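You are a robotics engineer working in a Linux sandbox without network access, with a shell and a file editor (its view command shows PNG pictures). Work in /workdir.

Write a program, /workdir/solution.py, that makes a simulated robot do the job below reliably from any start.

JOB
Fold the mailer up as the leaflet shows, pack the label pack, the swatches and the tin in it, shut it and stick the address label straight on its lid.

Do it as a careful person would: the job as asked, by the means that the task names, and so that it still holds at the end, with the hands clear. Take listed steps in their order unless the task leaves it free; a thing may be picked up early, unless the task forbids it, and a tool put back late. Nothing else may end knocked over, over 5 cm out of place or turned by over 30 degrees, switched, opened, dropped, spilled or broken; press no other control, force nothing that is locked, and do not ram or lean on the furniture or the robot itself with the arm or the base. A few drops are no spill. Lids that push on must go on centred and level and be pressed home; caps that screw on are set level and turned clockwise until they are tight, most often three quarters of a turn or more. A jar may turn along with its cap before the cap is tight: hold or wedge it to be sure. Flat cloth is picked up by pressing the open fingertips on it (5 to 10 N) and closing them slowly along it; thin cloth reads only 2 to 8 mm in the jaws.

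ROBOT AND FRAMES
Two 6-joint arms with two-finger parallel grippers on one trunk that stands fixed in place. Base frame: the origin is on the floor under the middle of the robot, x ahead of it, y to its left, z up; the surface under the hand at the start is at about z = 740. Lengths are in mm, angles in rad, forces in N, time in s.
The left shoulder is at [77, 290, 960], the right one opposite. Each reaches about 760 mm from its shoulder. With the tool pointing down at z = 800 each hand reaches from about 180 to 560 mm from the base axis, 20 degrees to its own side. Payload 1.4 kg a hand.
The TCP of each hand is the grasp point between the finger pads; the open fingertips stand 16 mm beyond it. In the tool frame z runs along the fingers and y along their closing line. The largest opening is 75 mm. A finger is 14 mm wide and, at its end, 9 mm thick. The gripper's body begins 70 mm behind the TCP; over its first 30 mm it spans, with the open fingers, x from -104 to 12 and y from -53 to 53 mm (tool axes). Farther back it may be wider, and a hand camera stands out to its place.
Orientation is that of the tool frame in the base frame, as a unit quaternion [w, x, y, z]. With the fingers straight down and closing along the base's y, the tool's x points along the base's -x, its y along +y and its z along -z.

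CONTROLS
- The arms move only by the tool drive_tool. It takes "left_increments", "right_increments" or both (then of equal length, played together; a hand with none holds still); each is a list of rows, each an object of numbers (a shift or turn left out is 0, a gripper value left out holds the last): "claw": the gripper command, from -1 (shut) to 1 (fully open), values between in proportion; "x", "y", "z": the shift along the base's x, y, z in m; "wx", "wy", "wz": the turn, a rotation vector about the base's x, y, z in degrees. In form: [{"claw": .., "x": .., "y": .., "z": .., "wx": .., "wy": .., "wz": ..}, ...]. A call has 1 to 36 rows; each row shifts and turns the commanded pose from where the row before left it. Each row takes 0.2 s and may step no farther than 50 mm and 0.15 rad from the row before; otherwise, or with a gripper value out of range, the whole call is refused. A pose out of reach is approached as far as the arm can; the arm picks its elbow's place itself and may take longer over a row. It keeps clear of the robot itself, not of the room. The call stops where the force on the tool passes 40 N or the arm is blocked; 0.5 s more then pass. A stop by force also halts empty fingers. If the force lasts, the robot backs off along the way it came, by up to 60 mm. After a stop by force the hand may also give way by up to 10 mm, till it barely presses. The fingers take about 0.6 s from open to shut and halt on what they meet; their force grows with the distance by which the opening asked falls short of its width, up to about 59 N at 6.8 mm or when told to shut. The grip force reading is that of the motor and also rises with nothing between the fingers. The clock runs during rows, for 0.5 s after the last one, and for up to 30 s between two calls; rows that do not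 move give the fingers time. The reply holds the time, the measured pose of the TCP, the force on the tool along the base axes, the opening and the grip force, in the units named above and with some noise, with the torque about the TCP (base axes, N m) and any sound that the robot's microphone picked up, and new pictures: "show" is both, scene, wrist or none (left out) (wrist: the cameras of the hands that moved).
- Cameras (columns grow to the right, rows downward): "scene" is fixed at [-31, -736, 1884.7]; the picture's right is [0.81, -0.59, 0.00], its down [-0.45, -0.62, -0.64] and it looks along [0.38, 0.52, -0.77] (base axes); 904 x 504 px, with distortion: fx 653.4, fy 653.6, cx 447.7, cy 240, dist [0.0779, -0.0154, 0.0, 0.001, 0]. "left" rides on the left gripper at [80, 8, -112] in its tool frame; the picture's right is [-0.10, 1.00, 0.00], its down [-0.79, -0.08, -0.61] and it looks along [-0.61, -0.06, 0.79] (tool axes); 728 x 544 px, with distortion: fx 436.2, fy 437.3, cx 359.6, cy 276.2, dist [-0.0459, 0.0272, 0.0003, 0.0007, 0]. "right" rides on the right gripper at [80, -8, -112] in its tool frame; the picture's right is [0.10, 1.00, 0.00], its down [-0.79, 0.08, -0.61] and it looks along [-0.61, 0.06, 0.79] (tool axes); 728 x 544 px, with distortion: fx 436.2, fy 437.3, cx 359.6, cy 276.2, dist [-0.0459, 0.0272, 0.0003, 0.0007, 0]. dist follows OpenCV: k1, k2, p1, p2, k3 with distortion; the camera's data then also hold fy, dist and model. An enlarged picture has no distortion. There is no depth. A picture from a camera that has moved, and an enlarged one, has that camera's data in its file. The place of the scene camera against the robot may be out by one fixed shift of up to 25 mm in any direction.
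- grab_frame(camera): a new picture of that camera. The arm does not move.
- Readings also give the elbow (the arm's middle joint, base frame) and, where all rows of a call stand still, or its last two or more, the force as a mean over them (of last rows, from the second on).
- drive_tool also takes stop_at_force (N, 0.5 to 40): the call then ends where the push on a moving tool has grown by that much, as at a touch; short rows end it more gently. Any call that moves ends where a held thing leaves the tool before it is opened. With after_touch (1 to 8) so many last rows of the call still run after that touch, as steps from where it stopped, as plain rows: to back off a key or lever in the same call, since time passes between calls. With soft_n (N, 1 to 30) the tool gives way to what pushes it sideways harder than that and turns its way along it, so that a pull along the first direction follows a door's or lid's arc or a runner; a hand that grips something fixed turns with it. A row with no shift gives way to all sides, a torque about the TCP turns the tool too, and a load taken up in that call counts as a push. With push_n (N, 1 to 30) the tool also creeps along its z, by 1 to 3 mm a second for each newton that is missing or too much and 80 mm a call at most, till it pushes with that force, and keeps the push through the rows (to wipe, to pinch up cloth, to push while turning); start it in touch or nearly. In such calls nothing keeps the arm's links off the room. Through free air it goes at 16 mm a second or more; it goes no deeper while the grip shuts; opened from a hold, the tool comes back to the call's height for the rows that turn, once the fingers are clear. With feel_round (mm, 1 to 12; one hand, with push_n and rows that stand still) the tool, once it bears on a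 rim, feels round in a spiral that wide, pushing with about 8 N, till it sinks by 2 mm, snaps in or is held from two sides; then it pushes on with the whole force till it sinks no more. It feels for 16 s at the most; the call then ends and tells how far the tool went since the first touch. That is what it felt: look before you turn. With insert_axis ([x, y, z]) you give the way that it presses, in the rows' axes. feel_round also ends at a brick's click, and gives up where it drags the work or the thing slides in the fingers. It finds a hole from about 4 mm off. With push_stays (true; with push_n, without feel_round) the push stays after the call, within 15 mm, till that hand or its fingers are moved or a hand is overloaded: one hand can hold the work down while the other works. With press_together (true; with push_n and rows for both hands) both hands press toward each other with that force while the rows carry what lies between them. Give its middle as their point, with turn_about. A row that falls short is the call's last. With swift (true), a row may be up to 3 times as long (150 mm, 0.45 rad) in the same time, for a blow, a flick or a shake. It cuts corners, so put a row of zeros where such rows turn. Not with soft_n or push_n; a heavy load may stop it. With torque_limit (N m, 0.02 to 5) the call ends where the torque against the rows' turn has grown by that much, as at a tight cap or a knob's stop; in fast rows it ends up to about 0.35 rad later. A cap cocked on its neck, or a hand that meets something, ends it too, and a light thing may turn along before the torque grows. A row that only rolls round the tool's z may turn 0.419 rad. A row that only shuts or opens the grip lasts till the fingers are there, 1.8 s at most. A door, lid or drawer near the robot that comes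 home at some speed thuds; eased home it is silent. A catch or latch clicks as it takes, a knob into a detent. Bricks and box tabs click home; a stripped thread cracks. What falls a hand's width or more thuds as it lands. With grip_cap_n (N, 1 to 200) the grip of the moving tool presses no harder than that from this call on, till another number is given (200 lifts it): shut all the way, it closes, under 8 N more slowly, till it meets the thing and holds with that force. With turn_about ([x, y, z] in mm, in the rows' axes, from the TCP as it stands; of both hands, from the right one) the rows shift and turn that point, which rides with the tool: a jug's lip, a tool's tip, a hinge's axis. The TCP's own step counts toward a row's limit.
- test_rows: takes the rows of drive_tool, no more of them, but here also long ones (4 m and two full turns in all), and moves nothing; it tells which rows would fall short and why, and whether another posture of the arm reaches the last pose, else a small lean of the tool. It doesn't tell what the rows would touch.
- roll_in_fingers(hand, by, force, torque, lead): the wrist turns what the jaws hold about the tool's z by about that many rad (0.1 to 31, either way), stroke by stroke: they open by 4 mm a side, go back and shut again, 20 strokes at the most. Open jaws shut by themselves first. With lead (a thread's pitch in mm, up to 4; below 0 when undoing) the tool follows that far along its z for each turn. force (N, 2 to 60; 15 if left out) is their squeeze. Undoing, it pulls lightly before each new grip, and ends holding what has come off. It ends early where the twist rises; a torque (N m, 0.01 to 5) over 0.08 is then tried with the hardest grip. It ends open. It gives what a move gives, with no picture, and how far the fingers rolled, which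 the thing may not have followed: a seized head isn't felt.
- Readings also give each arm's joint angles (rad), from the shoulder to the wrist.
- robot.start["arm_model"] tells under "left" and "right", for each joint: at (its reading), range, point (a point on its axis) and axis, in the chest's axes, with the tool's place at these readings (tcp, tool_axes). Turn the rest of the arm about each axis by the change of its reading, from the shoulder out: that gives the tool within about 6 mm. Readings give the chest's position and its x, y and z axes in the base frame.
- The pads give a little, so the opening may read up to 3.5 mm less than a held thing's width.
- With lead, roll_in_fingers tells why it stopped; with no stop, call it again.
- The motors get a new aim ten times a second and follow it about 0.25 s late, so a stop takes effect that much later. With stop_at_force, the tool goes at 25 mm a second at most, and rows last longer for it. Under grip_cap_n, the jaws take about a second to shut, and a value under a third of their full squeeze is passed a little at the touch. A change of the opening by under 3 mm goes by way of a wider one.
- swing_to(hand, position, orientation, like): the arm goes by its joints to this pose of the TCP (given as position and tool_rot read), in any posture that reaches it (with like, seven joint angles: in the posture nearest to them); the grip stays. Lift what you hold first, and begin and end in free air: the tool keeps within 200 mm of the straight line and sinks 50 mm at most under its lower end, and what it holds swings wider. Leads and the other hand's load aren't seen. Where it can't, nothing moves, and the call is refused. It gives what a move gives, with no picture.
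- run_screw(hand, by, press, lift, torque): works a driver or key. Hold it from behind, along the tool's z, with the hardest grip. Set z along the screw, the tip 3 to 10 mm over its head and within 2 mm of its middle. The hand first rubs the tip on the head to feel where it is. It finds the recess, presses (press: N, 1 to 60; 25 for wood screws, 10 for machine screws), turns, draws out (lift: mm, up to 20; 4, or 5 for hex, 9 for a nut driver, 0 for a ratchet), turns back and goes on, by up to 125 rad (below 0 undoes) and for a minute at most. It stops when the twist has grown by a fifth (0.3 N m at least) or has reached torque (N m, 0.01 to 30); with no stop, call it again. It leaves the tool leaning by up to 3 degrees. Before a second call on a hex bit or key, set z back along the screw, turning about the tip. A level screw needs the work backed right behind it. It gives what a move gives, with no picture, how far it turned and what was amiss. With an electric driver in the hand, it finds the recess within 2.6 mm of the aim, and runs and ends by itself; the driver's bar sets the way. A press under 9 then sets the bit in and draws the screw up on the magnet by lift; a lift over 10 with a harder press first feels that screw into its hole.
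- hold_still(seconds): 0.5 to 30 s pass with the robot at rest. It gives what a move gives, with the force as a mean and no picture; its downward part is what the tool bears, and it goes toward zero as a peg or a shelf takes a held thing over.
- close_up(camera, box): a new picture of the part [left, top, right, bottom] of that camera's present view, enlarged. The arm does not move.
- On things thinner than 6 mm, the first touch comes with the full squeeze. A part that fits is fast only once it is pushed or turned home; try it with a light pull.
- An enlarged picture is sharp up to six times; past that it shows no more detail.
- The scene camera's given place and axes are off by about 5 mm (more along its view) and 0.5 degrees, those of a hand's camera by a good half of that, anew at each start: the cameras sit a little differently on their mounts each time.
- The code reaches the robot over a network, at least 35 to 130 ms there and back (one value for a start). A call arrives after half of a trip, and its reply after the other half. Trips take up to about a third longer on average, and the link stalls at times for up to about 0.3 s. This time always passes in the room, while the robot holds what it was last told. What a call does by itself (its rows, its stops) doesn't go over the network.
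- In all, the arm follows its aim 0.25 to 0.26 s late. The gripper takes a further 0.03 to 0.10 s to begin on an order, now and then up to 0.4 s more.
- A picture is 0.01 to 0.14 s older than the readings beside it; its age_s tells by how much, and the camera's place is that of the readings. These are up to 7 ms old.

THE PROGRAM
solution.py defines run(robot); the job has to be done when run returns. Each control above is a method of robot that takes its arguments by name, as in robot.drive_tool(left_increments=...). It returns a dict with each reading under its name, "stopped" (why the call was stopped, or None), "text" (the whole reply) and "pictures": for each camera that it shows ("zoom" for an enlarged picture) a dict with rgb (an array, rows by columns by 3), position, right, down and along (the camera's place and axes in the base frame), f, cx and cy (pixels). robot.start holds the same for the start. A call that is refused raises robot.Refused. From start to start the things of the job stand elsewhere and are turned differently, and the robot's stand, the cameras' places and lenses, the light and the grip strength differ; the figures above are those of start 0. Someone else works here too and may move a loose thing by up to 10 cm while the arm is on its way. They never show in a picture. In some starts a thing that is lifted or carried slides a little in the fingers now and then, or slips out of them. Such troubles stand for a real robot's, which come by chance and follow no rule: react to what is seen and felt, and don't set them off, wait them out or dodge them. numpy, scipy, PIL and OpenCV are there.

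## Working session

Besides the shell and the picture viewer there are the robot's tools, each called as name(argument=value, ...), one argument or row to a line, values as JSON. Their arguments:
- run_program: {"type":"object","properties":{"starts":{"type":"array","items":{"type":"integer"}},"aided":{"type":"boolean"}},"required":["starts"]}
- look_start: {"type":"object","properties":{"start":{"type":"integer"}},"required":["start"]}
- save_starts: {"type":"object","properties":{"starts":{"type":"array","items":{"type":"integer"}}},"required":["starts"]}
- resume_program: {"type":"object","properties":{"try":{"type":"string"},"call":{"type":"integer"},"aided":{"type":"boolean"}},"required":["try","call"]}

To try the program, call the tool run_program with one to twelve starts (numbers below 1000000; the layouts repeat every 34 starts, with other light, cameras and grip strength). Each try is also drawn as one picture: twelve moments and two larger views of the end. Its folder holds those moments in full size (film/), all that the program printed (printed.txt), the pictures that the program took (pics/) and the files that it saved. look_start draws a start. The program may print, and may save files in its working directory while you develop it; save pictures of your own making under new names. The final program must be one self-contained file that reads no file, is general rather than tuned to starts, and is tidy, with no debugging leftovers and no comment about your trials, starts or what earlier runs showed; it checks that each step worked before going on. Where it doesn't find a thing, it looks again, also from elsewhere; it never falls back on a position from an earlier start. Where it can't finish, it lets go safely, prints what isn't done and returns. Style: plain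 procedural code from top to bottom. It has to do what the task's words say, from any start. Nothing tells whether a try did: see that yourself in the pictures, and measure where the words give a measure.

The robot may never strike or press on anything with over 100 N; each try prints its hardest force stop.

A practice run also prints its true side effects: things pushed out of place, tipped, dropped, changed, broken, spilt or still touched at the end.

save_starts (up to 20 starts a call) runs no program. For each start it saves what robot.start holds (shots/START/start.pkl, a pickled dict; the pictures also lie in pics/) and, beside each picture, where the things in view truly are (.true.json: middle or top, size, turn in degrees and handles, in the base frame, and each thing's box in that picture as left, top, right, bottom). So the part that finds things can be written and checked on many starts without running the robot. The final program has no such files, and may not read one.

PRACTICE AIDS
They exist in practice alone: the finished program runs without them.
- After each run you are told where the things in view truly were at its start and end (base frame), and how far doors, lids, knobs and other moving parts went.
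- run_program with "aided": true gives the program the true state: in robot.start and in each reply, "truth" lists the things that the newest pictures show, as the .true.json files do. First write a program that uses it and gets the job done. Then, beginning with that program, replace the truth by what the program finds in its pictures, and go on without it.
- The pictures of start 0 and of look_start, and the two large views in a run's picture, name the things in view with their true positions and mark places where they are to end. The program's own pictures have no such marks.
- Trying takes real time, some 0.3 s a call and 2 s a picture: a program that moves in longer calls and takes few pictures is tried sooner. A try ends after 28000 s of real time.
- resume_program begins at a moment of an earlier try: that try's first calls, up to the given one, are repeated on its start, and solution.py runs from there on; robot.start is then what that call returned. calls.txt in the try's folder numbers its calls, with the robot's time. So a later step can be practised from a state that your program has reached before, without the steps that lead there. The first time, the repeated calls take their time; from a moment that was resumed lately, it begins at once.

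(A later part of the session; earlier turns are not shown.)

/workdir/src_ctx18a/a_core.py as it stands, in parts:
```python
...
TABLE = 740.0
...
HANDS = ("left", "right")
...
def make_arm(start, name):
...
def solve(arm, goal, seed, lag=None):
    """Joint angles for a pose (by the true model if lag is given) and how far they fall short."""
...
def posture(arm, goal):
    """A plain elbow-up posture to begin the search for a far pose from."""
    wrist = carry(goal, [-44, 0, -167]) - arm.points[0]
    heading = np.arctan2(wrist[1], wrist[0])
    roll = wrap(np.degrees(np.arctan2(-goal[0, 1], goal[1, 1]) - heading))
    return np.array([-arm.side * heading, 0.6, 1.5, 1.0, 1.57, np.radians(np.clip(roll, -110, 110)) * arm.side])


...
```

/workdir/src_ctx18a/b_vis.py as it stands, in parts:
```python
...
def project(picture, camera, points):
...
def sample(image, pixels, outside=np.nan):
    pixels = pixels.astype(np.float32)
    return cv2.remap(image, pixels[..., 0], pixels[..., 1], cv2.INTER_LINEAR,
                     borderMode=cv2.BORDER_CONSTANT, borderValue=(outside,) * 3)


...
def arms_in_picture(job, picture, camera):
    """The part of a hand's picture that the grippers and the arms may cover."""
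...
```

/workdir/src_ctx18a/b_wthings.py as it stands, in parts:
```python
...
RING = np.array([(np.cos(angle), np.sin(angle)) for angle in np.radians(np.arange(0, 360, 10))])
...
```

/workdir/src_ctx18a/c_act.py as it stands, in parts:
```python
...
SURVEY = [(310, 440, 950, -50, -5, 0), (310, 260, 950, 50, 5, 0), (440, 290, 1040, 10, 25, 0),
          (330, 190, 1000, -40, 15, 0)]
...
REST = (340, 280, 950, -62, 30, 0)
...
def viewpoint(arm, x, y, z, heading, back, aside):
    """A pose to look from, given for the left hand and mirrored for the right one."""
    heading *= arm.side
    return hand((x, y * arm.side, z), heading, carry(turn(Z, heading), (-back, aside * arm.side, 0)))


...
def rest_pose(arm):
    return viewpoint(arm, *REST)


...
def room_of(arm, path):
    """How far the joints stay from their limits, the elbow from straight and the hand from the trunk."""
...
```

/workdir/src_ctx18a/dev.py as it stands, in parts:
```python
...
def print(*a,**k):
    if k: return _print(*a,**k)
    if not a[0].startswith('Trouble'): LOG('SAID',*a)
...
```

View /workdir/v/a.png

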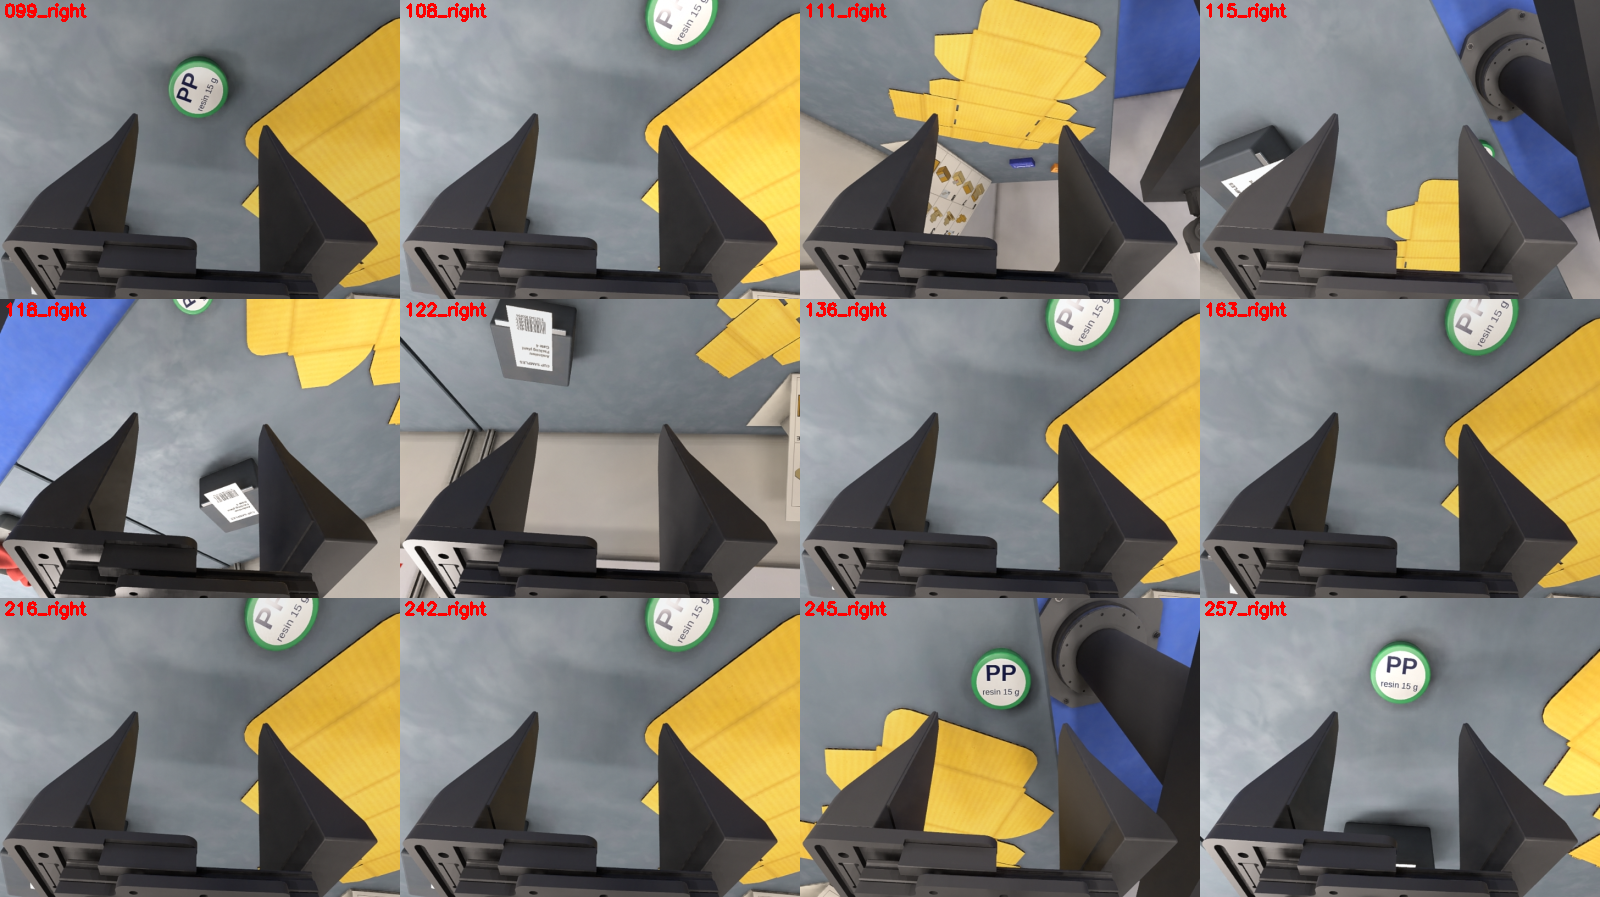

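```bash
cd /workdir; cat > tools/inside.py <<'E'
"""Sheet of the pictures taken right after the last thing was packed (final-build runs)."""
import cv2,numpy as np,glob,sys,os
I=[]
for d in [d for p in sys.argv[1:] for d in sorted(glob.glob('/workdir/runs/'+p))]:
    P=sorted(glob.glob(d+'/pics/*.png'),key=lambda f:int(os.path.basename(f).split('_')[0]))
    def green(f):
        im=cv2.imread(f).astype(float)+8; return ((im[...,1]-np.maximum(im[...,0],im[...,2]))/im[...,1]>0.2).sum()
    k=max(i for i,f in enumerate(P) if i>len(P)/2 and f.endswith('right.png') and not P[i-1].endswith(f'{int(os.path.basename(f).split("_")[0])-1:03d}_left.png') and green(f)>800)
    for f in P[k+1:k+3]:
        im=cv2.resize(cv2.imread(f)[:400,100:630],(265,200),interpolation=cv2.INTER_AREA); cv2.putText(im,d[-3:]+' '+os.path.basename(f)[:5],(4,16),0,0.5,(0,0,255),2); I.append(im)
while len(I)%6: I.append(I[0]*0)
cv2.imwrite('/workdir/v/a.png',np.vstack([np.hstack(I[i:i+6]) for i in range(0,len(I),6)]))
E
python3 tools/inside.py '102*' '103*'; grep -n "^SURVEY\|^REST\|^CLOSE\|^ELSEWHERE" -A2 src/*.py | head -30; grep -n "def look_from" -A22 src/*.py;  grep -n "def look(" -A22 src/*.py; grep -n "def go_above" -A22 src/*.py; grep -n "def swing" -A22 src/*.py; grep -n "def withdraw" -A28 src/*.py
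```

```text
src/c_act.py:3:SURVEY = [(310, 440, 950, -50, -5, 0), (310, 260, 950, 50, 5, 0), (440, 290, 1040, 10, 25, 0),
src/c_act.py-4-          (330, 190, 1000, -40, 15, 0)]
src/c_act.py:5:CLOSE = [(330, 105, 860, 60, -15, 40), (370, 100, 880, 40, -30, 10), (380, 185, 860, -10, 30, -30),
src/c_act.py-6-         (360, 200, 880, -60, 40, 35), (410, 160, 850, -70, 45, -35), (290, 170, 890, -140, -10, 0)]
src/c_act.py-7-BULK = [(85, 0, -120), (-44, 0, -167)] + [(x, y, -75) for x in (-104, 10) for y in (-53, 53)]
--
src/c_act.py:9:REST = (340, 280, 950, -62, 30, 0)
src/c_act.py:10:ELSEWHERE = [(0, 0, 0, 0, 0, 0), (35, 15, 20, 15, 0, 0), (15, 50, 0, 12, 0, 0)]
src/c_act.py-11-
src/c_act.py-12-
src/c_act.py:19:def look_from(job, place, *arms):
src/c_act.py-20-    swing(job, *(item for arm in arms for item in (arm, viewpoint(arm, *place))))
src/c_act.py-21-    return look(job, *arms)
src/c_act.py-22-
src/c_act.py-23-
src/c_act.py-24-def rest_pose(arm):
src/c_act.py-25-    return viewpoint(arm, *REST)
src/c_act.py-26-
src/c_act.py-27-
src/c_act.py-28-def loose_creases(job):
src/c_act.py-29-    """The angles of the creases that can still move: a locked side wall holds its ears, the front and the back."""
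src/c_act.py-30-    def is_loose(name):
src/c_act.py-31-        if name in ("front", "back"):
src/c_act.py-32-            return not job.locked
src/c_act.py-33-        return name in ("lid", "tuck") or name[0] == "wing" or name[1] not in job.locked
src/c_act.py-34-
src/c_act.py-35-    return {name: job.angles[name] for name in FOLDS if is_loose(name)}
src/c_act.py-36-
src/c_act.py-37-
src/c_act.py-38-def observe(job, expected=None):
src/c_act.py-39-    """Look at the mailer with the free hands. The creases for which an angle is expected have just been worked."""
src/c_act.py-40-    free = [arm for arm in job.arms if not arm.push.any()]
src/c_act.py-41-    for arm in free:
src/b_vis.py:92:def look(job, *arms):
src/b_vis.py-93-    """Views from these hands, once they have come to rest."""
src/b_vis.py-94-    take_readings(job, job.robot.hold_still(seconds=0.8))
src/b_vis.py-95-    return [hand_view(job, arm) for arm in arms]
src/b_vis.py-96-
src/b_vis.py-97-
src/b_vis.py-98-def tints(rgb):
src/b_vis.py-99-    """How much each pixel is of a colour, whatever the exposure."""
src/b_vis.py-100-    red, green, blue = cv2.GaussianBlur(rgb.astype(np.float32), (0, 0), 0.7).transpose(2, 0, 1)
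src/b_vis.py-101-    warm = (np.minimum(red, 1.15 * green) - blue) / (red + 25)
src/b_vis.py-102-    warm = np.maximum(warm, np.minimum(0.6, warm * np.interp(green, [245, 254], [1, 4]))).astype(np.float32)
src/b_vis.py-103-    return {"warm": warm, "orange": (red - green) / (red + 25),
src/b_vis.py-104-            "blue": (blue - green) / (blue + 25), "green": (green - np.maximum(red, blue)) / (green + 25),
src/b_vis.py-105-            "pale": (blue - green) / (red + 25), "white": np.minimum(np.minimum(red, green), blue) / 255}
src/b_vis.py-106-
src/b_vis.py-107-
src/b_vis.py-108-def floor_plan(step):
src/b_vis.py-109-    """Points of the table's plane in front of the robot; rows run along x and columns along y."""
src/b_vis.py-110-    x, y = np.meshgrid(np.arange(0, 900, step), np.arange(-700, 700, step), indexing="ij")
src/b_vis.py-111-    return np.stack([x, y, np.full(x.shape, TABLE)], -1)
src/b_vis.py-112-
src/b_vis.py-113-
src/b_vis.py-114-def plan_cell(points, step):
src/c_act.py:89:def go_above(job, arm, pose, opening, height):
src/c_act.py-90-    """Bring a hand through free air to just over a pose. A hand that rests near there makes way."""
src/c_act.py-91-    other = job.arms[arm.side > 0]
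src/c_act.py-92-    if np.allclose(other.goal, rest_pose(other)) and pose[1, 3] * other.side > 20:
src/c_act.py-93-        swing(job, other, viewpoint(other, *SURVEY[0]))
src/c_act.py-94-    arm.opening = opening
src/c_act.py-95-    swing(job, arm, shift(z=height) @ pose)
src/c_act.py-96-
src/c_act.py-97-
src/c_act.py-98-def press_down(job, force, *pairs, within=None):
src/c_act.py-99-    """Set fingertips gently on the card or the table and keep pressing: press_down(job, force, arm, pose, ...)."""
src/c_act.py-100-    pairs = list(zip(pairs[0::2], pairs[1::2]))
src/c_act.py-101-    move(job, *(item for arm, pose in pairs for item in (
src/c_act.py-102-        arm, [shift(z=22) @ pose, point(shift(z=8) @ pose, speed=40)])), within=within)
src/c_act.py-103-    move(job, *(item for arm, pose in pairs for item in (
src/c_act.py-104-        arm, [point(pose, speed=20), point(pose, push=-min(3, force / 2) * Z), point(pose, push=-force * Z)])))
src/c_act.py-105-
src/c_act.py-106-
src/c_act.py-107-def let_up(job, arm, height=70):
src/c_act.py-108-    move(job, arm, [point(arm.goal, push=arm.push / 3), point(arm.goal), shift(z=height) @ arm.goal])
src/c_act.py-109-
src/c_act.py-110-
src/c_act.py-111-def room_of(arm, path):
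src/a_core.py:322:def swing(job, *pairs, speed=0.55):
src/a_core.py-323-    """Move arms by their joints through free air: swing(job, arm, pose, other arm, its pose)."""
src/a_core.py-324-    arms, goals = pairs[0::2], pairs[1::2]
src/a_core.py-325-    ends = [solve(arm, goal, posture(arm, goal), arm.lag)[0] for arm, goal in zip(arms, goals)]
src/a_core.py-326-    count = max(int(np.abs(end - arm.aim).max() / (0.2 * speed)) + 1 for arm, end in zip(arms, ends))
src/a_core.py-327-    paths = [[true_pose(arm, arm.aim + (end - arm.aim) * k / count, arm.lag) for k in range(1, count)] + [goal]
src/a_core.py-328-             for arm, end, goal in zip(arms, ends, goals)]
src/a_core.py-329-    move(job, *(item for pair in zip(arms, paths) for item in pair), speed=400)
src/a_core.py-330-
src/a_core.py-331-
src/a_core.py-332-def posture(arm, goal):
src/a_core.py-333-    """A plain elbow-up posture to begin the search for a far pose from."""
src/a_core.py-334-    wrist = carry(goal, [-44, 0, -167]) - arm.points[0]
src/a_core.py-335-    heading = np.arctan2(wrist[1], wrist[0])
src/a_core.py-336-    roll = wrap(np.degrees(np.arctan2(-goal[0, 1], goal[1, 1]) - heading))
src/a_core.py-337-    return np.array([-arm.side * heading, 0.6, 1.5, 1.0, 1.57, np.radians(np.clip(roll, -110, 110)) * arm.side])
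src/a_core.py-338-
src/a_core.py-339-
src/a_core.py-340-def hand(place, heading=0.0, lean=(0, 0, 0), grip=(0, 0, TIP)):
src/a_core.py-341-    """The tool's pose with its point `grip` at `place`. The fingers point down, the camera looks
src/a_core.py-342-    toward `heading`, and then the hand leans toward the direction of `lean` by its length in degrees."""
src/a_core.py-343-    pose = turn(Z, heading) @ frame(np.diag([-1.0, 1, -1]))
src/a_core.py-344-    if np.any(lean):
src/c_act.py:70:def withdraw(job):
src/c_act.py-71-    """Set down or let go of whatever the hands hold, and lift them clear."""
src/c_act.py-72-    for arm in job.arms:
src/c_act.py-73-        take_over(job, arm)
src/c_act.py-74-    for arm in job.arms:
src/c_act.py-75-        for back in (35, 0):
src/c_act.py-76-            try:
src/c_act.py-77-                if arm.taken_from is not None and arm.width > 30:
src/c_act.py-78-                    put_back(job, arm)
src/c_act.py-79-                elif arm.goal[2, 3] < TABLE + 190:
src/c_act.py-80-                    away = arm.goal @ shift(z=-back)
src/c_act.py-81-                    move(job, arm, [point(arm.goal, min(75, arm.width + 18)), point(arm.goal), shift(z=10) @ away,
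src/c_act.py-82-                                    shift(z=80) @ away], grip_cap_n=200)
src/c_act.py-83-                break
src/c_act.py-84-            except (Trouble, job.robot.Refused):
src/c_act.py-85-                take_over(job, arm)
src/c_act.py-86-        arm.taken_from = None
src/c_act.py-87-
src/c_act.py-88-
src/c_act.py-89-def go_above(job, arm, pose, opening, height):
src/c_act.py-90-    """Bring a hand through free air to just over a pose. A hand that rests near there makes way."""
src/c_act.py-91-    other = job.arms[arm.side > 0]
src/c_act.py-92-    if np.allclose(other.goal, rest_pose(other)) and pose[1, 3] * other.side > 20:
src/c_act.py-93-        swing(job, other, viewpoint(other, *SURVEY[0]))
src/c_act.py-94-    arm.opening = opening
src/c_act.py-95-    swing(job, arm, shift(z=height) @ pose)
src/c_act.py-96-
src/c_act.py-97-
src/c_act.py-98-def press_down(job, force, *pairs, within=None):
```

View /workdir/v/a.png

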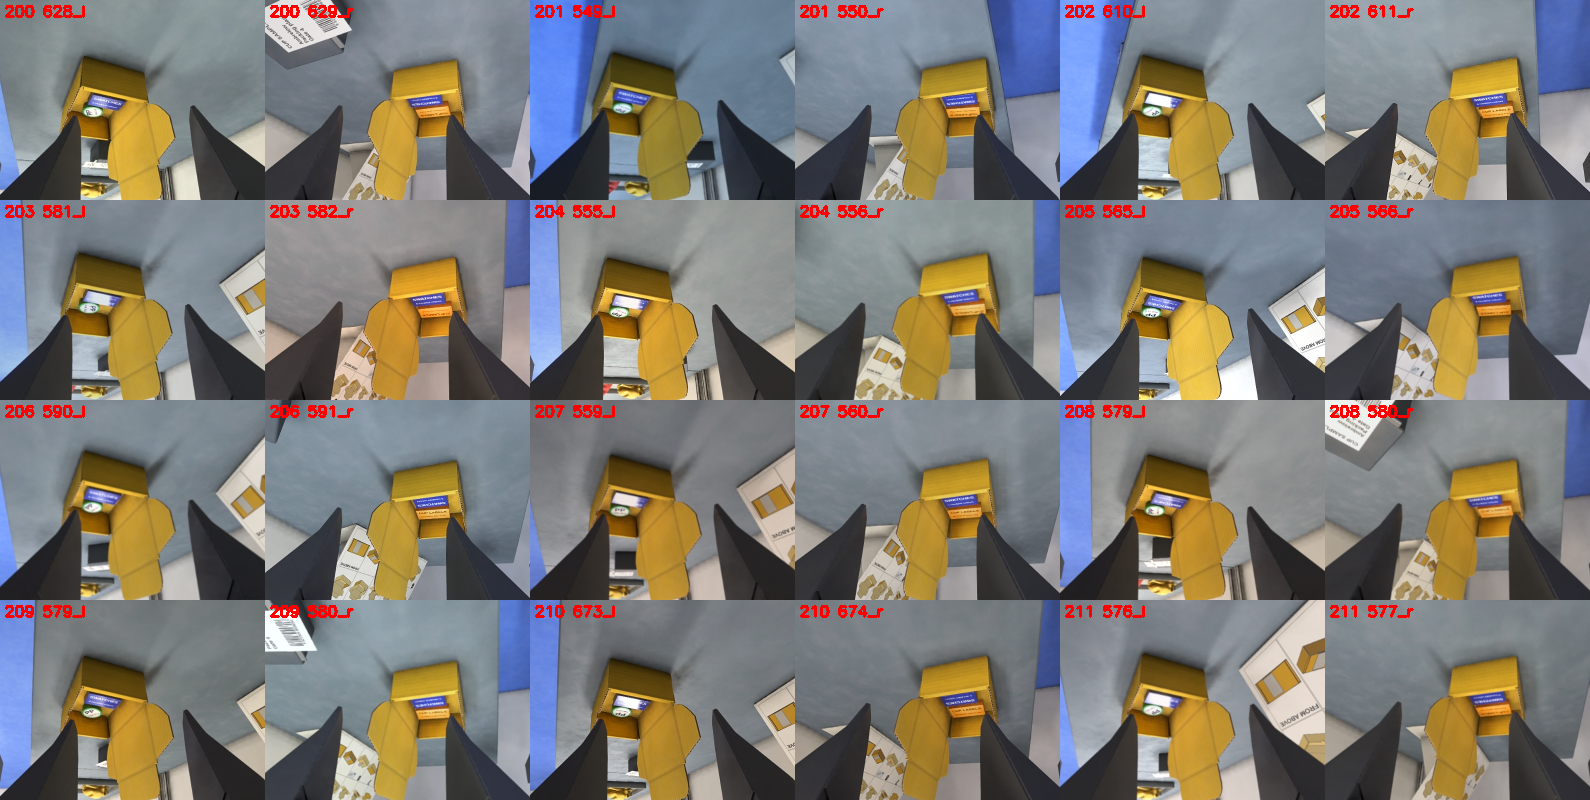

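```bash
cd /workdir; cp solution.py solution_v1_12of12.py; ls runs/102_start202/pics | grep png | sed -n 28,56p | tr '\n' ' '; sed -n 12,18p src/c_act.py; sed -n 38,69p src/c_act.py; sed -n 111,135p src/c_act.py; grep -n "cannot reach" -B22 -A6 src/a_core.py | sed -n 1,60p; cat runs/103_start210/pics/108_right.json | head -c 900
```

```text
065_left.png 082_left.png 083_right.png 092_left.png 095_left.png 096_right.png 100_right.png 109_right.png 112_left.png 113_right.png 122_left.png 123_right.png 131_left.png 132_right.png 144_left.png 145_right.png 156_left.png 157_right.png 173_left.png 174_right.png 194_left.png 195_right.png 208_left.png 209_right.png 219_left.png 220_right.png 230_left.png 231_right.png 241_left.png 
def viewpoint(arm, x, y, z, heading, back, aside):
    """A pose to look from, given for the left hand and mirrored for the right one."""
    heading *= arm.side
    return hand((x, y * arm.side, z), heading, carry(turn(Z, heading), (-back, aside * arm.side, 0)))


def observe(job, expected=None):
    """Look at the mailer with the free hands. The creases for which an angle is expected have just been worked."""
    free = [arm for arm in job.arms if not arm.push.any()]
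    for arm in free:
        arm.opening = 75
    views = look_from(job, REST, *free)
    fits = [fit_mailer(views, job.box, job.angles, expected or {})]
    if fits[0][2] < 0.6:
        views += look_from(job, SURVEY[3], *free)
        look_from(job, REST, *free)
        fits += [fit_mailer(views, box, job.angles, {**loose_creases(job), **(expected or {})})
                 for box in (job.box, fits[0][0])]
    box, angles, share = max(fits, key=lambda fit: fit[2])
    CHECK(job,box,angles,share,expected)
    if share < 0.35:
        raise Trouble("the mailer could not be made out")
    job.box, job.angles = box, angles


def set_down(job, arm, goal):
    move(job, arm, [shift(z=15) @ goal, point(shift(z=1) @ goal, speed=35), point(shift(z=1) @ goal, 75),
                    point(shift(z=2) @ goal), shift(z=25) @ goal, goal @ shift(z=-75)])
    arm.taken_from = None


def put_back(job, arm):
    """Bring a carried thing back to where it lay."""
    move(job, arm, shift(z=max(0, TABLE + 125 - arm.goal[2, 3])) @ arm.goal)
    swing(job, arm, shift(z=105) @ arm.taken_from)
    set_down(job, arm, arm.taken_from)


def room_of(arm, path):
    """How far the joints stay from their limits, the elbow from straight and the hand from the trunk."""
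    ways = [as_point(way) for way in path]
    joints, room = posture(arm, ways[0].pose), np.inf
    for way in ways:
        joints, short = solve(arm, way.pose, joints)
        spare = np.minimum(joints - arm.limits[:, 0] - [0, 0, 0.6, 0, 0, 0], arm.limits[:, 1] - joints)
        commanded = chain(arm, joints + strain(arm, joints, way.push))[0]
        trunk = (np.abs(carry(commanded, BULK)) - TRUNK).max(1).min()
        room = min(room, trunk / 150, spare.min() if short < 1 else -0.7 - short / 100)
    return room


def within_reach(arm, make_path, leans=(0, 10, 20, 28, 36)):
    """The path for the least of these leans that leaves the joints enough room."""
    paths = [make_path(lean) for lean in leans]
    return paths[int(np.argmax([min(room_of(arm, path), 0.2) for path in paths]))]


def wrist_heading(arm, place):
    """The heading of the hand at a place when its wrist is not rolled."""
    away = np.asarray(place)[:2] - arm.points[0][:2]
    return np.degrees(np.arctan2(away[1], away[0]))


205-    for stage in range(max(len(path) for path in paths)):
206-        goals, count = [], 1
207-        for (pose, opening, push), path in zip(states, paths):
208-            way = as_point(path[stage]) if stage < len(path) else point(pose, push=push)
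209-            goal = (way.pose, opening if way.opening is None else way.opening, way.push)
210-            gap = difference(goal[0], pose)
211-            length = max(np.linalg.norm(gap[:3]), 260 * np.linalg.norm(gap[3:]))
212-            count = max(count, int(np.ceil(length / (0.2 * (way.speed or speed)) - 0.05)))
213-            goals.append(goal)
214-        for rows, state, goal in zip(steps, states, goals):
215-            for part in np.arange(1, count + 1) / count:
216-                rows.append((between(state[0], goal[0], part), goal[1], state[2] + (goal[2] - state[2]) * part))
217-        states = goals
218-    return steps
219-
220-
221-def joint_commands(arm, steps):
222-    """Commands that lead each joint by its friction, and by the torque for the wanted push."""
223-    commands = []
224-    for pose, opening, push in steps:
225-        joints, short = solve(arm, pose, arm.aim, arm.lag)
226-        if short > 6:
227:            raise Trouble(f"the {arm.name} hand cannot reach {np.round(pose[:3, 3])}")
228-        arm.lag = np.clip(arm.lag + (joints - arm.aim) / 0.003, -1, 1)
229-        arm.aim = solve(arm, pose, joints, arm.lag)[0]
230-        arm.resting = arm.resting + 1 if np.allclose(pose, arm.goal) and not push.any() else 0
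231-        arm.goal, arm.opening, arm.push = pose, opening, push
232-        commands.append((np.clip(arm.aim + lead_of(arm) * (0.3 if arm.resting else 1), *arm.limits.T), opening))
233-    return commands
{"position": [262.9, -293.2, 946.0], "right": [-0.21, 0.9777, -0.0037], "down": [0.7532, 0.1641, 0.6368], "along": [0.6233, 0.1309, -0.7709], "f": 436.2, "cx": 359.6, "cy": 276.2, "fy": 437.3, "dist": [-0.0459, 0.0272, 0.0003, 0.0007, 0], "model": "radial", "age_s": 0.029}
```

```bash
cd /workdir; sed -n 1,91p src/b_vis.py; cat tools/views.py
```

```text
# ---------------------------------------------------------------- pictures

CUBE = np.array([(x, y, z) for x in (-0.5, 0.5) for y in (-0.5, 0.5) for z in (-0.5, 0.5)])


def camera_pose(picture):
    axes = np.array([picture["right"], picture["down"], picture["along"]]).T
    return frame(Rotation.from_matrix(axes).as_matrix(), picture["position"])


def project(picture, camera, points):
    local = (points - camera[:3, 3]) @ camera[:3, :3]
    depth = np.maximum(local[..., 2], 1e-3)
    x, y = np.clip(local[..., 0] / depth, -3, 3), np.clip(local[..., 1] / depth, -3, 3)
    if "dist" in picture:
        k1, k2, p1, p2, k3 = picture["dist"]
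        r = np.minimum(x * x + y * y, 1.5)
        gain = 1 + k1 * r + k2 * r ** 2 + k3 * r ** 3
        x, y = (x * gain + 2 * p1 * x * y + p2 * (r + 2 * x * x),
                y * gain + p1 * (r + 2 * y * y) + 2 * p2 * x * y)
    return np.stack([picture["f"] * x + picture["cx"],
                     picture.get("fy", picture["f"]) * y + picture["cy"]], -1)


def sample(image, pixels, outside=np.nan):
    pixels = pixels.astype(np.float32)
    return cv2.remap(image, pixels[..., 0], pixels[..., 1], cv2.INTER_LINEAR,
                     borderMode=cv2.BORDER_CONSTANT, borderValue=(outside,) * 3)


def yellowness(rgb):
    rgb = rgb.astype(np.float32)
    return np.minimum(rgb[..., 0], rgb[..., 1] * 1.15) - rgb[..., 2]


def gripper_blocks(opening):
    """Convex blocks that hold the fingers and the plate that carries them, in the tool's frame."""
    finger = [(7, 16, 3), (-7, 16, 3), (7, -12, 8.5), (-32, -12, 8.5), (7, -35, 15), (-52, -35, 15)]
    root = [(7, -35, 15), (-52, -35, 15), (7, -64, 23), (-104, -55, 23), (-104, -64, 23)]
    blocks = [np.array([(x, side * (opening / 2 + t), z) for x, z, thick in part for t in (0, thick)])
              for side in (-1, 1) for part in (finger, root)]
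    half = max(47, opening / 2 + 23)
    return blocks + [np.array([(x, y, z) for x in (-104, 10) for y in (-half, half) for z in (-58, -90)])]


def paint_hull(mask, pixels):
    cv2.fillConvexPoly(mask, cv2.convexHull(np.round(pixels).astype(np.int32)), 1)


def grown(mask, margin):
    return cv2.dilate(mask.astype(np.uint8), np.ones((2 * margin + 1,) * 2, np.uint8)) > 0


def arms_in_picture(job, picture, camera):
    """The part of a hand's picture that the grippers and the arms may cover."""
    mask = np.zeros(picture["rgb"].shape[:2], np.uint8)
    for arm in job.arms:
        joints = chain(arm, arm.joints)[2]
        wrist, lens, roll = carry(arm.pose, [(-44, 0, -167), (82, 0, -120), (-44, 0, -110)])
        links = [(joints[1], joints[2], 55), (joints[2], joints[3], 55), (joints[3], wrist, 55),
                 (wrist, wrist, 90), (wrist, roll, 38), (roll, lens, 24)]
        for first, second, radius in links if np.linalg.norm(lens - camera[:3, 3]) > 30 else []:
            for place in np.linspace(first, second, 9):
                ball = place + radius * 1.15 * np.vstack([np.eye(3), -np.eye(3), CUBE * 1.15])
                if carry(inverse(camera), ball)[:, 2].min() > 5:
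                    paint_hull(mask, project(picture, camera, ball))
        for block in gripper_blocks(arm.width):
            if carry(inverse(camera) @ arm.pose, block)[:, 2].max() > 5:
                paint_hull(mask, project(picture, camera, carry(arm.pose, block)))
    return grown(mask, 7)


def lens_of(arm, error=None):
    error = arm.error if error is None else error
    return frame(rotation(error[12:15]), error[15:18]) @ arm.lens


def camera_of(view):
    return true_pose(view.arm, view.joints, view.lag) @ lens_of(view.arm)


def hand_view(job, arm):
    picture = job.robot.grab_frame(camera=arm.name)["pictures"][arm.name]
    arm.joints = solve(arm, camera_pose(picture) @ inverse(arm.lens), arm.joints)[0]
    arm.pose = true_pose(arm, arm.joints, arm.lag)
    view = SimpleNamespace(picture=picture, arm=arm, joints=arm.joints, lag=arm.lag, tints=tints(picture["rgb"]))
    view.camera = camera_of(view)
    view.hidden = arms_in_picture(job, picture, view.camera)
    return view


"""exec this: loads src, gives load(run) -> (start, job, views)"""
import pickle,glob,sys,time,os,numpy as np
exec(''.join(open(f).read() for f in sorted(glob.glob('/workdir/src/[a-w]_*.py'))))
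np.set_printoptions(suppress=True,linewidth=200,precision=1)
def LOG(*a): print(*a)
def MARK(*a): pass
def records(run):
    f=open(f'/workdir/runs/{run}/views.pkl','rb'); out=[]
    try:
        while 1: out.append(pickle.load(f))
    except EOFError: return out
def mkjob(run):
    st=pickle.load(open(f'/workdir/runs/{run}/start.pkl','rb'))
    return SimpleNamespace(arms=[make_arm(st,n) for n in HANDS],sightings=[],placings=[],clicks=0)
def mkview(job,r,errors=False):
    pic=dict(r['picture'],rgb=cv2.imdecode(r['png'],1))
    for a,s in zip(job.arms,r['arms']):
        a.joints,a.lag,a.width=s['joints'],s['lag'],s['width']; a.aim=a.joints
        if errors: a.error=s['error']
        a.pose=true_pose(a,a.joints,a.lag)
    job.robot=SimpleNamespace(grab_frame=lambda camera:{'pictures':{camera:pic}})
    v=hand_view(job,job.arms[r['name']=='right']); v.rec=r; return v
def sheet(ims,cols,size,path='/workdir/v/a.png'):
    ims=[cv2.resize(i,size,interpolation=cv2.INTER_AREA) for i in ims]; ims+=[ims[0]*0]*(-len(ims)%cols)
    cv2.imwrite(path,np.vstack([np.hstack(ims[i:i+cols]) for i in range(0,len(ims),cols)])[:,:,::-1])
```

```bash
cd /workdir; cat > tools/cover.py <<'E'
exec(open('/workdir/tools/views.py').read())
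st=pickle.load(open('/workdir/shots/22/start.pkl','rb'))
job=SimpleNamespace(arms=[make_arm(st,n) for n in HANDS])
arm=job.arms[0]; other=job.arms[1]
other.joints=solve(other,rest_pose(other),posture(other,rest_pose(other)))[0]; other.pose=rest_pose(other); other.width=75
pic=dict(st['pictures']['left'])
xs,ys=np.arange(180,701,20),np.arange(-40,641,20)
G=np.stack(np.meshgrid(xs,ys,indexing='ij'),-1).reshape(-1,2)
ring=np.array([(*s*42,z) for s in RING[::4] for z in (8,)]+[(0,0,8)])
def cover(place,w=75):
    T=viewpoint(arm,*place); arm.joints,short=solve(arm,T,posture(arm,T)); arm.pose=T; arm.width=w
    cam=T@arm.lens; hid=arms_in_picture(job,pic,cam).astype(np.float32)
    P=np.c_[G,np.full(len(G),TABLE)][:,None]+ring
    v=sample(hid,project(pic,cam,P),1.0)
    sight=cam[:3,3]-P[:,-1]; d=np.linalg.norm(sight,axis=1)
    return (v.max(1)<0.5)&(sight[:,2]/d>0.5)&(d<600)
def show(c):
    c=c.reshape(len(xs),len(ys))
    for i in range(len(xs))[::-1]: print(f'{xs[i]:4d}',''.join('.' if k==0 else str(int(k)) for k in c[i]))
    print('     y from',ys[0],'to',ys[-1])
if __name__=='__main__':
    base=sum(cover(p).astype(int) for p in [REST]+SURVEY); show(base)
    C=[(x,y,z,h,b,0) for x in (260,300,350,400) for y in (200,280,360,440) for z in (950,1000) for h in (-40,0,40,70) for b in (0,15,30,40)]
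    C=[c for c in C if room_of(arm,[viewpoint(arm,*c)])>0.2]
    K={c:cover(c) for c in C}; print(len(C))
    W=np.where(np.linalg.norm(G-(77,290),axis=1)<640,1,0.2)*np.where(G[:,1]>100,1,0.4)
    tot=base.copy()
    for k in range(3):
        best=max(C,key=lambda c:(W*K[c]*0.25**tot).sum()); tot=tot+K[best]; print(best,round(room_of(arm,[viewpoint(arm,*best)]),2))
    show(tot)
E
python3 -W ignore tools/cover.py
```

```text
 700 ...111111113443222111111111111.....
 680 ..11111111244432221111111211111....
 660 ..111111222444422211111112111111...
 640 .11111122224444222111111122111111..
 620 1112111222244443221111111221111111.
 600 11112112223444332221111113321111111
 580 11111..2223444332221111123331111111
 560 1111121111233322111....12333311111.
 540 111222221233332111.....1112221.....
 520 11222222233333211.....11112222.....
 500 11222222233333111....1111122222....
 480 122222222333331111..11111122221....
 460 1222222223333311111111111122211....
 440 1222222223333122112211111121111....
 420 122222222233222222222111111111.....
 400 122222222222122222222211..111......
 380 12222222221111122222222111111......
 360 222222222111.111122222111111.......
 340 12222222111...1111222211111........
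 320 22222221111....11112211111.........
 300 22222211111.....1111221111.........
 280 2222221111.......11122211..........
 260 2222211111........12222211111111111
 240 222211111..........2222211111111111
 220 222111111......1111122211111111111.
 200 111111112111111111111111111111.....
 180 1112211111111111111111.111.........
     y from -40 to 640
330
(260, 440, 1000, 40, 15, 0) 0.2
(260, 360, 950, -40, 15, 0) 0.2
(350, 280, 950, 70, 15, 0) 0.32
 700 ...111111113443222122222111111.....
 680 ..11111111244432222233332211111....
 660 ..111111222444422322333222111111...
 640 .11111122224444224334442222111111..
 620 1112111222244443343344322221111111.
 600 11112112234444333443343223321112211
 580 11111..2334444343443333233331112321
 560 11111212223433332332222234333133331
 540 11122233234443322322222322222222222
 520 11222333344443222222223322223422222
 500 11223333344444122222243332344442222
 480 12223333344444112322344444444432222
 460 12222333344444212333344444544332222
 440 12222233344442331344444444433332222
 420 12222222334433333455544443333322222
 400 1222222223332333334555443233322111.
 380 1222222222222223334445543332211111.
 360 2222222221121222233444433322111111.
 340 12222222111.11222234442232211111111
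 320 22222221111.11122223422222111111111
 300 22222211111111112222332221.11111111
 280 3332221111.111111221333221..1111111
 260 33333222221111111112233322222122222
 240 33332222211111111..2233322222223222
 220 33322222211111121111223222222222232
 200 22222222322222211111112222222211112
 180 1112322222222211111111.222111111111
     y from -40 to 640
```

```bash
cd /workdir; ls runs/102_start202/pics | grep png | sed -n 22,34p | tr '\n' ' '; sed -n 47,95p runs/102_start202/calls.txt | awk '{printf "%s:%s:%s ", $1,$2,substr($4,1,2)}'; python3 - <<'E'
import cv2,numpy as np,glob,os,json
d='runs/102_start202/pics/'
P=sorted(glob.glob(d+'*left.png'),key=lambda f:int(os.path.basename(f).split('_')[0]))[12:20]
I=[]
for n in P:
    im=cv2.resize(cv2.imread(n),(400,299),interpolation=cv2.INTER_AREA); cv2.putText(im,os.path.basename(n),(4,16),0,0.55,(0,0,255),2); I.append(im); print(os.path.basename(n),json.load(open(n[:-3]+'json'))['position'],json.load(open(n[:-3]+'json'))['along'])
cv2.imwrite('v/a.png',np.vstack([np.hstack(I[i:i+4]) for i in (0,4)]))
E
```

```text
050_left.png 051_right.png 055_left.png 056_right.png 060_left.png 061_right.png 065_left.png 082_left.png 083_right.png 092_left.png 095_left.png 096_right.png 100_right.png 47:88.9:dr 48:90.3:ho 49:90.3:gr 50:90.5:gr 51:97.5:dr 52:98.8:ho 53:98.9:gr 54:100.8:dr 55:101.5:dr 56:102.4:dr 57:103.2:dr 58:104.0:dr 59:105.8:dr 60:107.0:dr 61:108.2:sw 62:109.0:sw 63:110.0:sw 64:111.0:sw 65:116.8:dr 66:118.1:ho 67:118.2:gr 68:118.3:gr 69:140.5:dr 70:142.3:dr 71:143.1:dr 72:143.9:dr 73:147.6:dr 74:149.0:ho 75:149.0:gr 76:152.3:dr 77:153.7:ho 78:153.7:gr 79:153.8:gr 80:158.6:dr 81:160.0:ho 82:160.1:gr 83:161.4:dr 84:162.2:dr 85:163.9:dr 86:164.8:dr 87:166.1:dr 88:168.8:dr 89:170.1:ho 90:170.2:gr 91:173.4:dr 92:174.8:ho 93:174.9:gr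 94:175.0:gr 95:179.6:dr 060_left.png [274.9, 412.8, 1016.5] [0.3556, -0.8319, -0.4261]
065_left.png [515.7, 126.0, 833.6] [0.4088, 0.9032, -0.1311]
082_left.png [281.4, 413.5, 1021.4] [0.3894, -0.8272, -0.4051]
092_left.png [449.7, 314.3, 926.7] [0.641, -0.0562, -0.7654]
095_left.png [276.8, 411.7, 1022.0] [0.3811, -0.8275, -0.4123]
112_left.png [275.7, 412.0, 1021.0] [0.3819, -0.8276, -0.4115]
122_left.png [279.5, 413.2, 1022.9] [0.3877, -0.8261, -0.4091]
131_left.png [273.0, 411.9, 1023.0] [0.3745, -0.8281, -0.4172]
```

View /workdir/v/a.png

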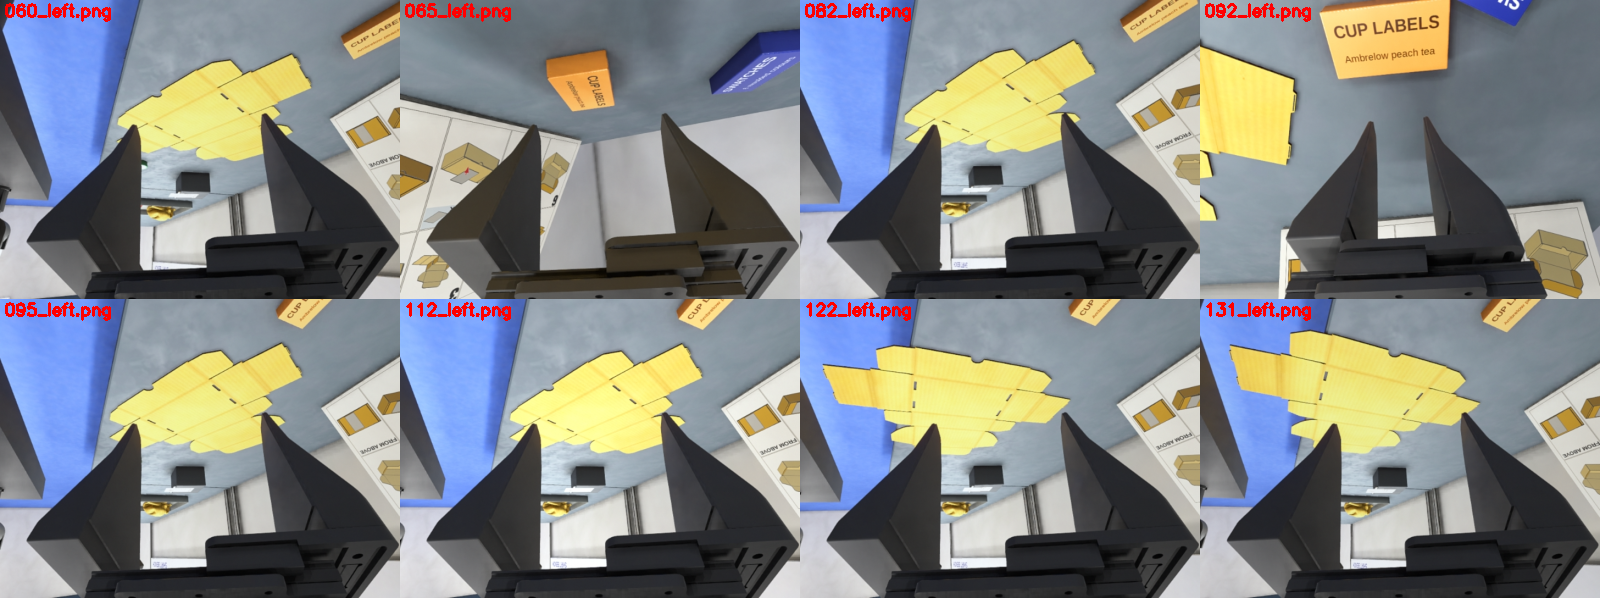

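```bash
cd /workdir; cat > /tmp/c2.py <<'E'
__name__='x'
exec(open('/workdir/tools/cover.py').read())
base=sum(cover(p).astype(int) for p in [REST]+SURVEY)
C=[(x,y,z,h,b,0) for x in (280,320,360,410) for y in (200,270,340,410) for z in (950,1000) for h in (-80,-50,-20,10,40,70,95) for b in (0,12,25,40)]
C=[c for c in C if room_of(arm,[viewpoint(arm,*c)])>0.25]
K={c:cover(c) for c in C}; print(len(C))
W=np.where(np.linalg.norm(G-(77,290),axis=1)<600,1,0.1)*np.where(G[:,1]>100,1,0.4)*np.where(G[:,0]>=200,1,0.2)*np.where(G[:,1]>580,0.3,1)
S=[]
def tot(S): return base+sum(K[c].astype(int) for c in S)
for k in range(3): S.append(min(C,key=lambda c:(W*0.1**tot(S+[c])).sum()))
for it in range(3):
    for k in range(3): S[k]=min(C,key=lambda c:(W*0.1**tot(S[:k]+S[k+1:]+[c])).sum())
print([(c,round(room_of(arm,[viewpoint(arm,*c)]),2)) for c in S]); show(tot(S))
E
python3 -W ignore /tmp/c2.py; grep -n "^PACKED" -A5 src/*.py; sed -n 70,140p tools/dry.py
```

```text
447
[((280, 410, 950, -20, 0, 0), np.float64(0.28)), ((280, 340, 950, 70, 25, 0), np.float64(0.29)), ((320, 340, 950, -50, 12, 0), np.float64(0.37))]
 700 ...111111113443223222111111111.....
 680 ..11111111244432232221111211111....
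 660 ..111111222444422322221222111111...
 640 .11111122224444223222212233111112..
 620 1112122222244443232222222332111121.
 600 11112223223444332232223224432111211
 580 11112113323444332232233234441112211
 560 1112232222233322113222233444311221.
 540 112333332333332222223223223221111..
 520 113333333443333221233233223222111..
 500 123333333444332221133333223222311..
 480 13333333344443122223443222332321111
 460 12233333344444113334442222333332211
 440 12222333344442333344442222322332211
 420 12222223334433333444532222223322211
 400 12222222233323333344343211223222211
 380 13333222222222233344344232233222211
 360 22333332211212222343333333332222211
 340 12233333211111222233333333322211111
 320 222223322222111222233223332211111..
 300 22222222222222213222332333111111...
 280 22222212232222221222333221111111...
 260 33333222232222221123332222222222111
 240 33332222212222211113222212222222111
 220 3332222221122212221122211222222221.
 200 22222222322233221111111111222211111
 180 1123322222222111111111.111111111111
     y from -40 to 640
src/c_plan.py:3:PACKED = {"label pack": SimpleNamespace(hand=0, down=-40, final=(-42, 14), heading=90, lean=27),
src/c_plan.py-4-          "swatches": SimpleNamespace(hand=0, down=22, final=(1, 14), heading=90, lean=27),
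src/c_plan.py-5-          "tin": SimpleNamespace(hand=1, down=53, final=(53, 5), heading=180, lean=0)}
src/c_plan.py-6-RIM = edge_points([OUTLINE], 0, 14)[0]
src/c_plan.py-7-HANDS_AT_SIDES = edge_points([np.array(mirrored([(310, -100), (322, -10), (322, 111), (250, 118), (248, 194)]))],
src/c_plan.py-8-                             0, 14)[0]
m=Mock()
_sv=G['fold_mailer']
def _fm(job): G['JOBREF']=job; _sv(job)
G['fold_mailer']=_fm
try: G['run'](m)
finally:
    if FOOT: pickle.dump(FOOT,open(os.environ['FOOT'],'wb'))
    os.system("grep '!!' log.txt | cut -c1-150 | tail -30; tail -1 log.txt | cut -c1-60");print('time',round(m.t))
```

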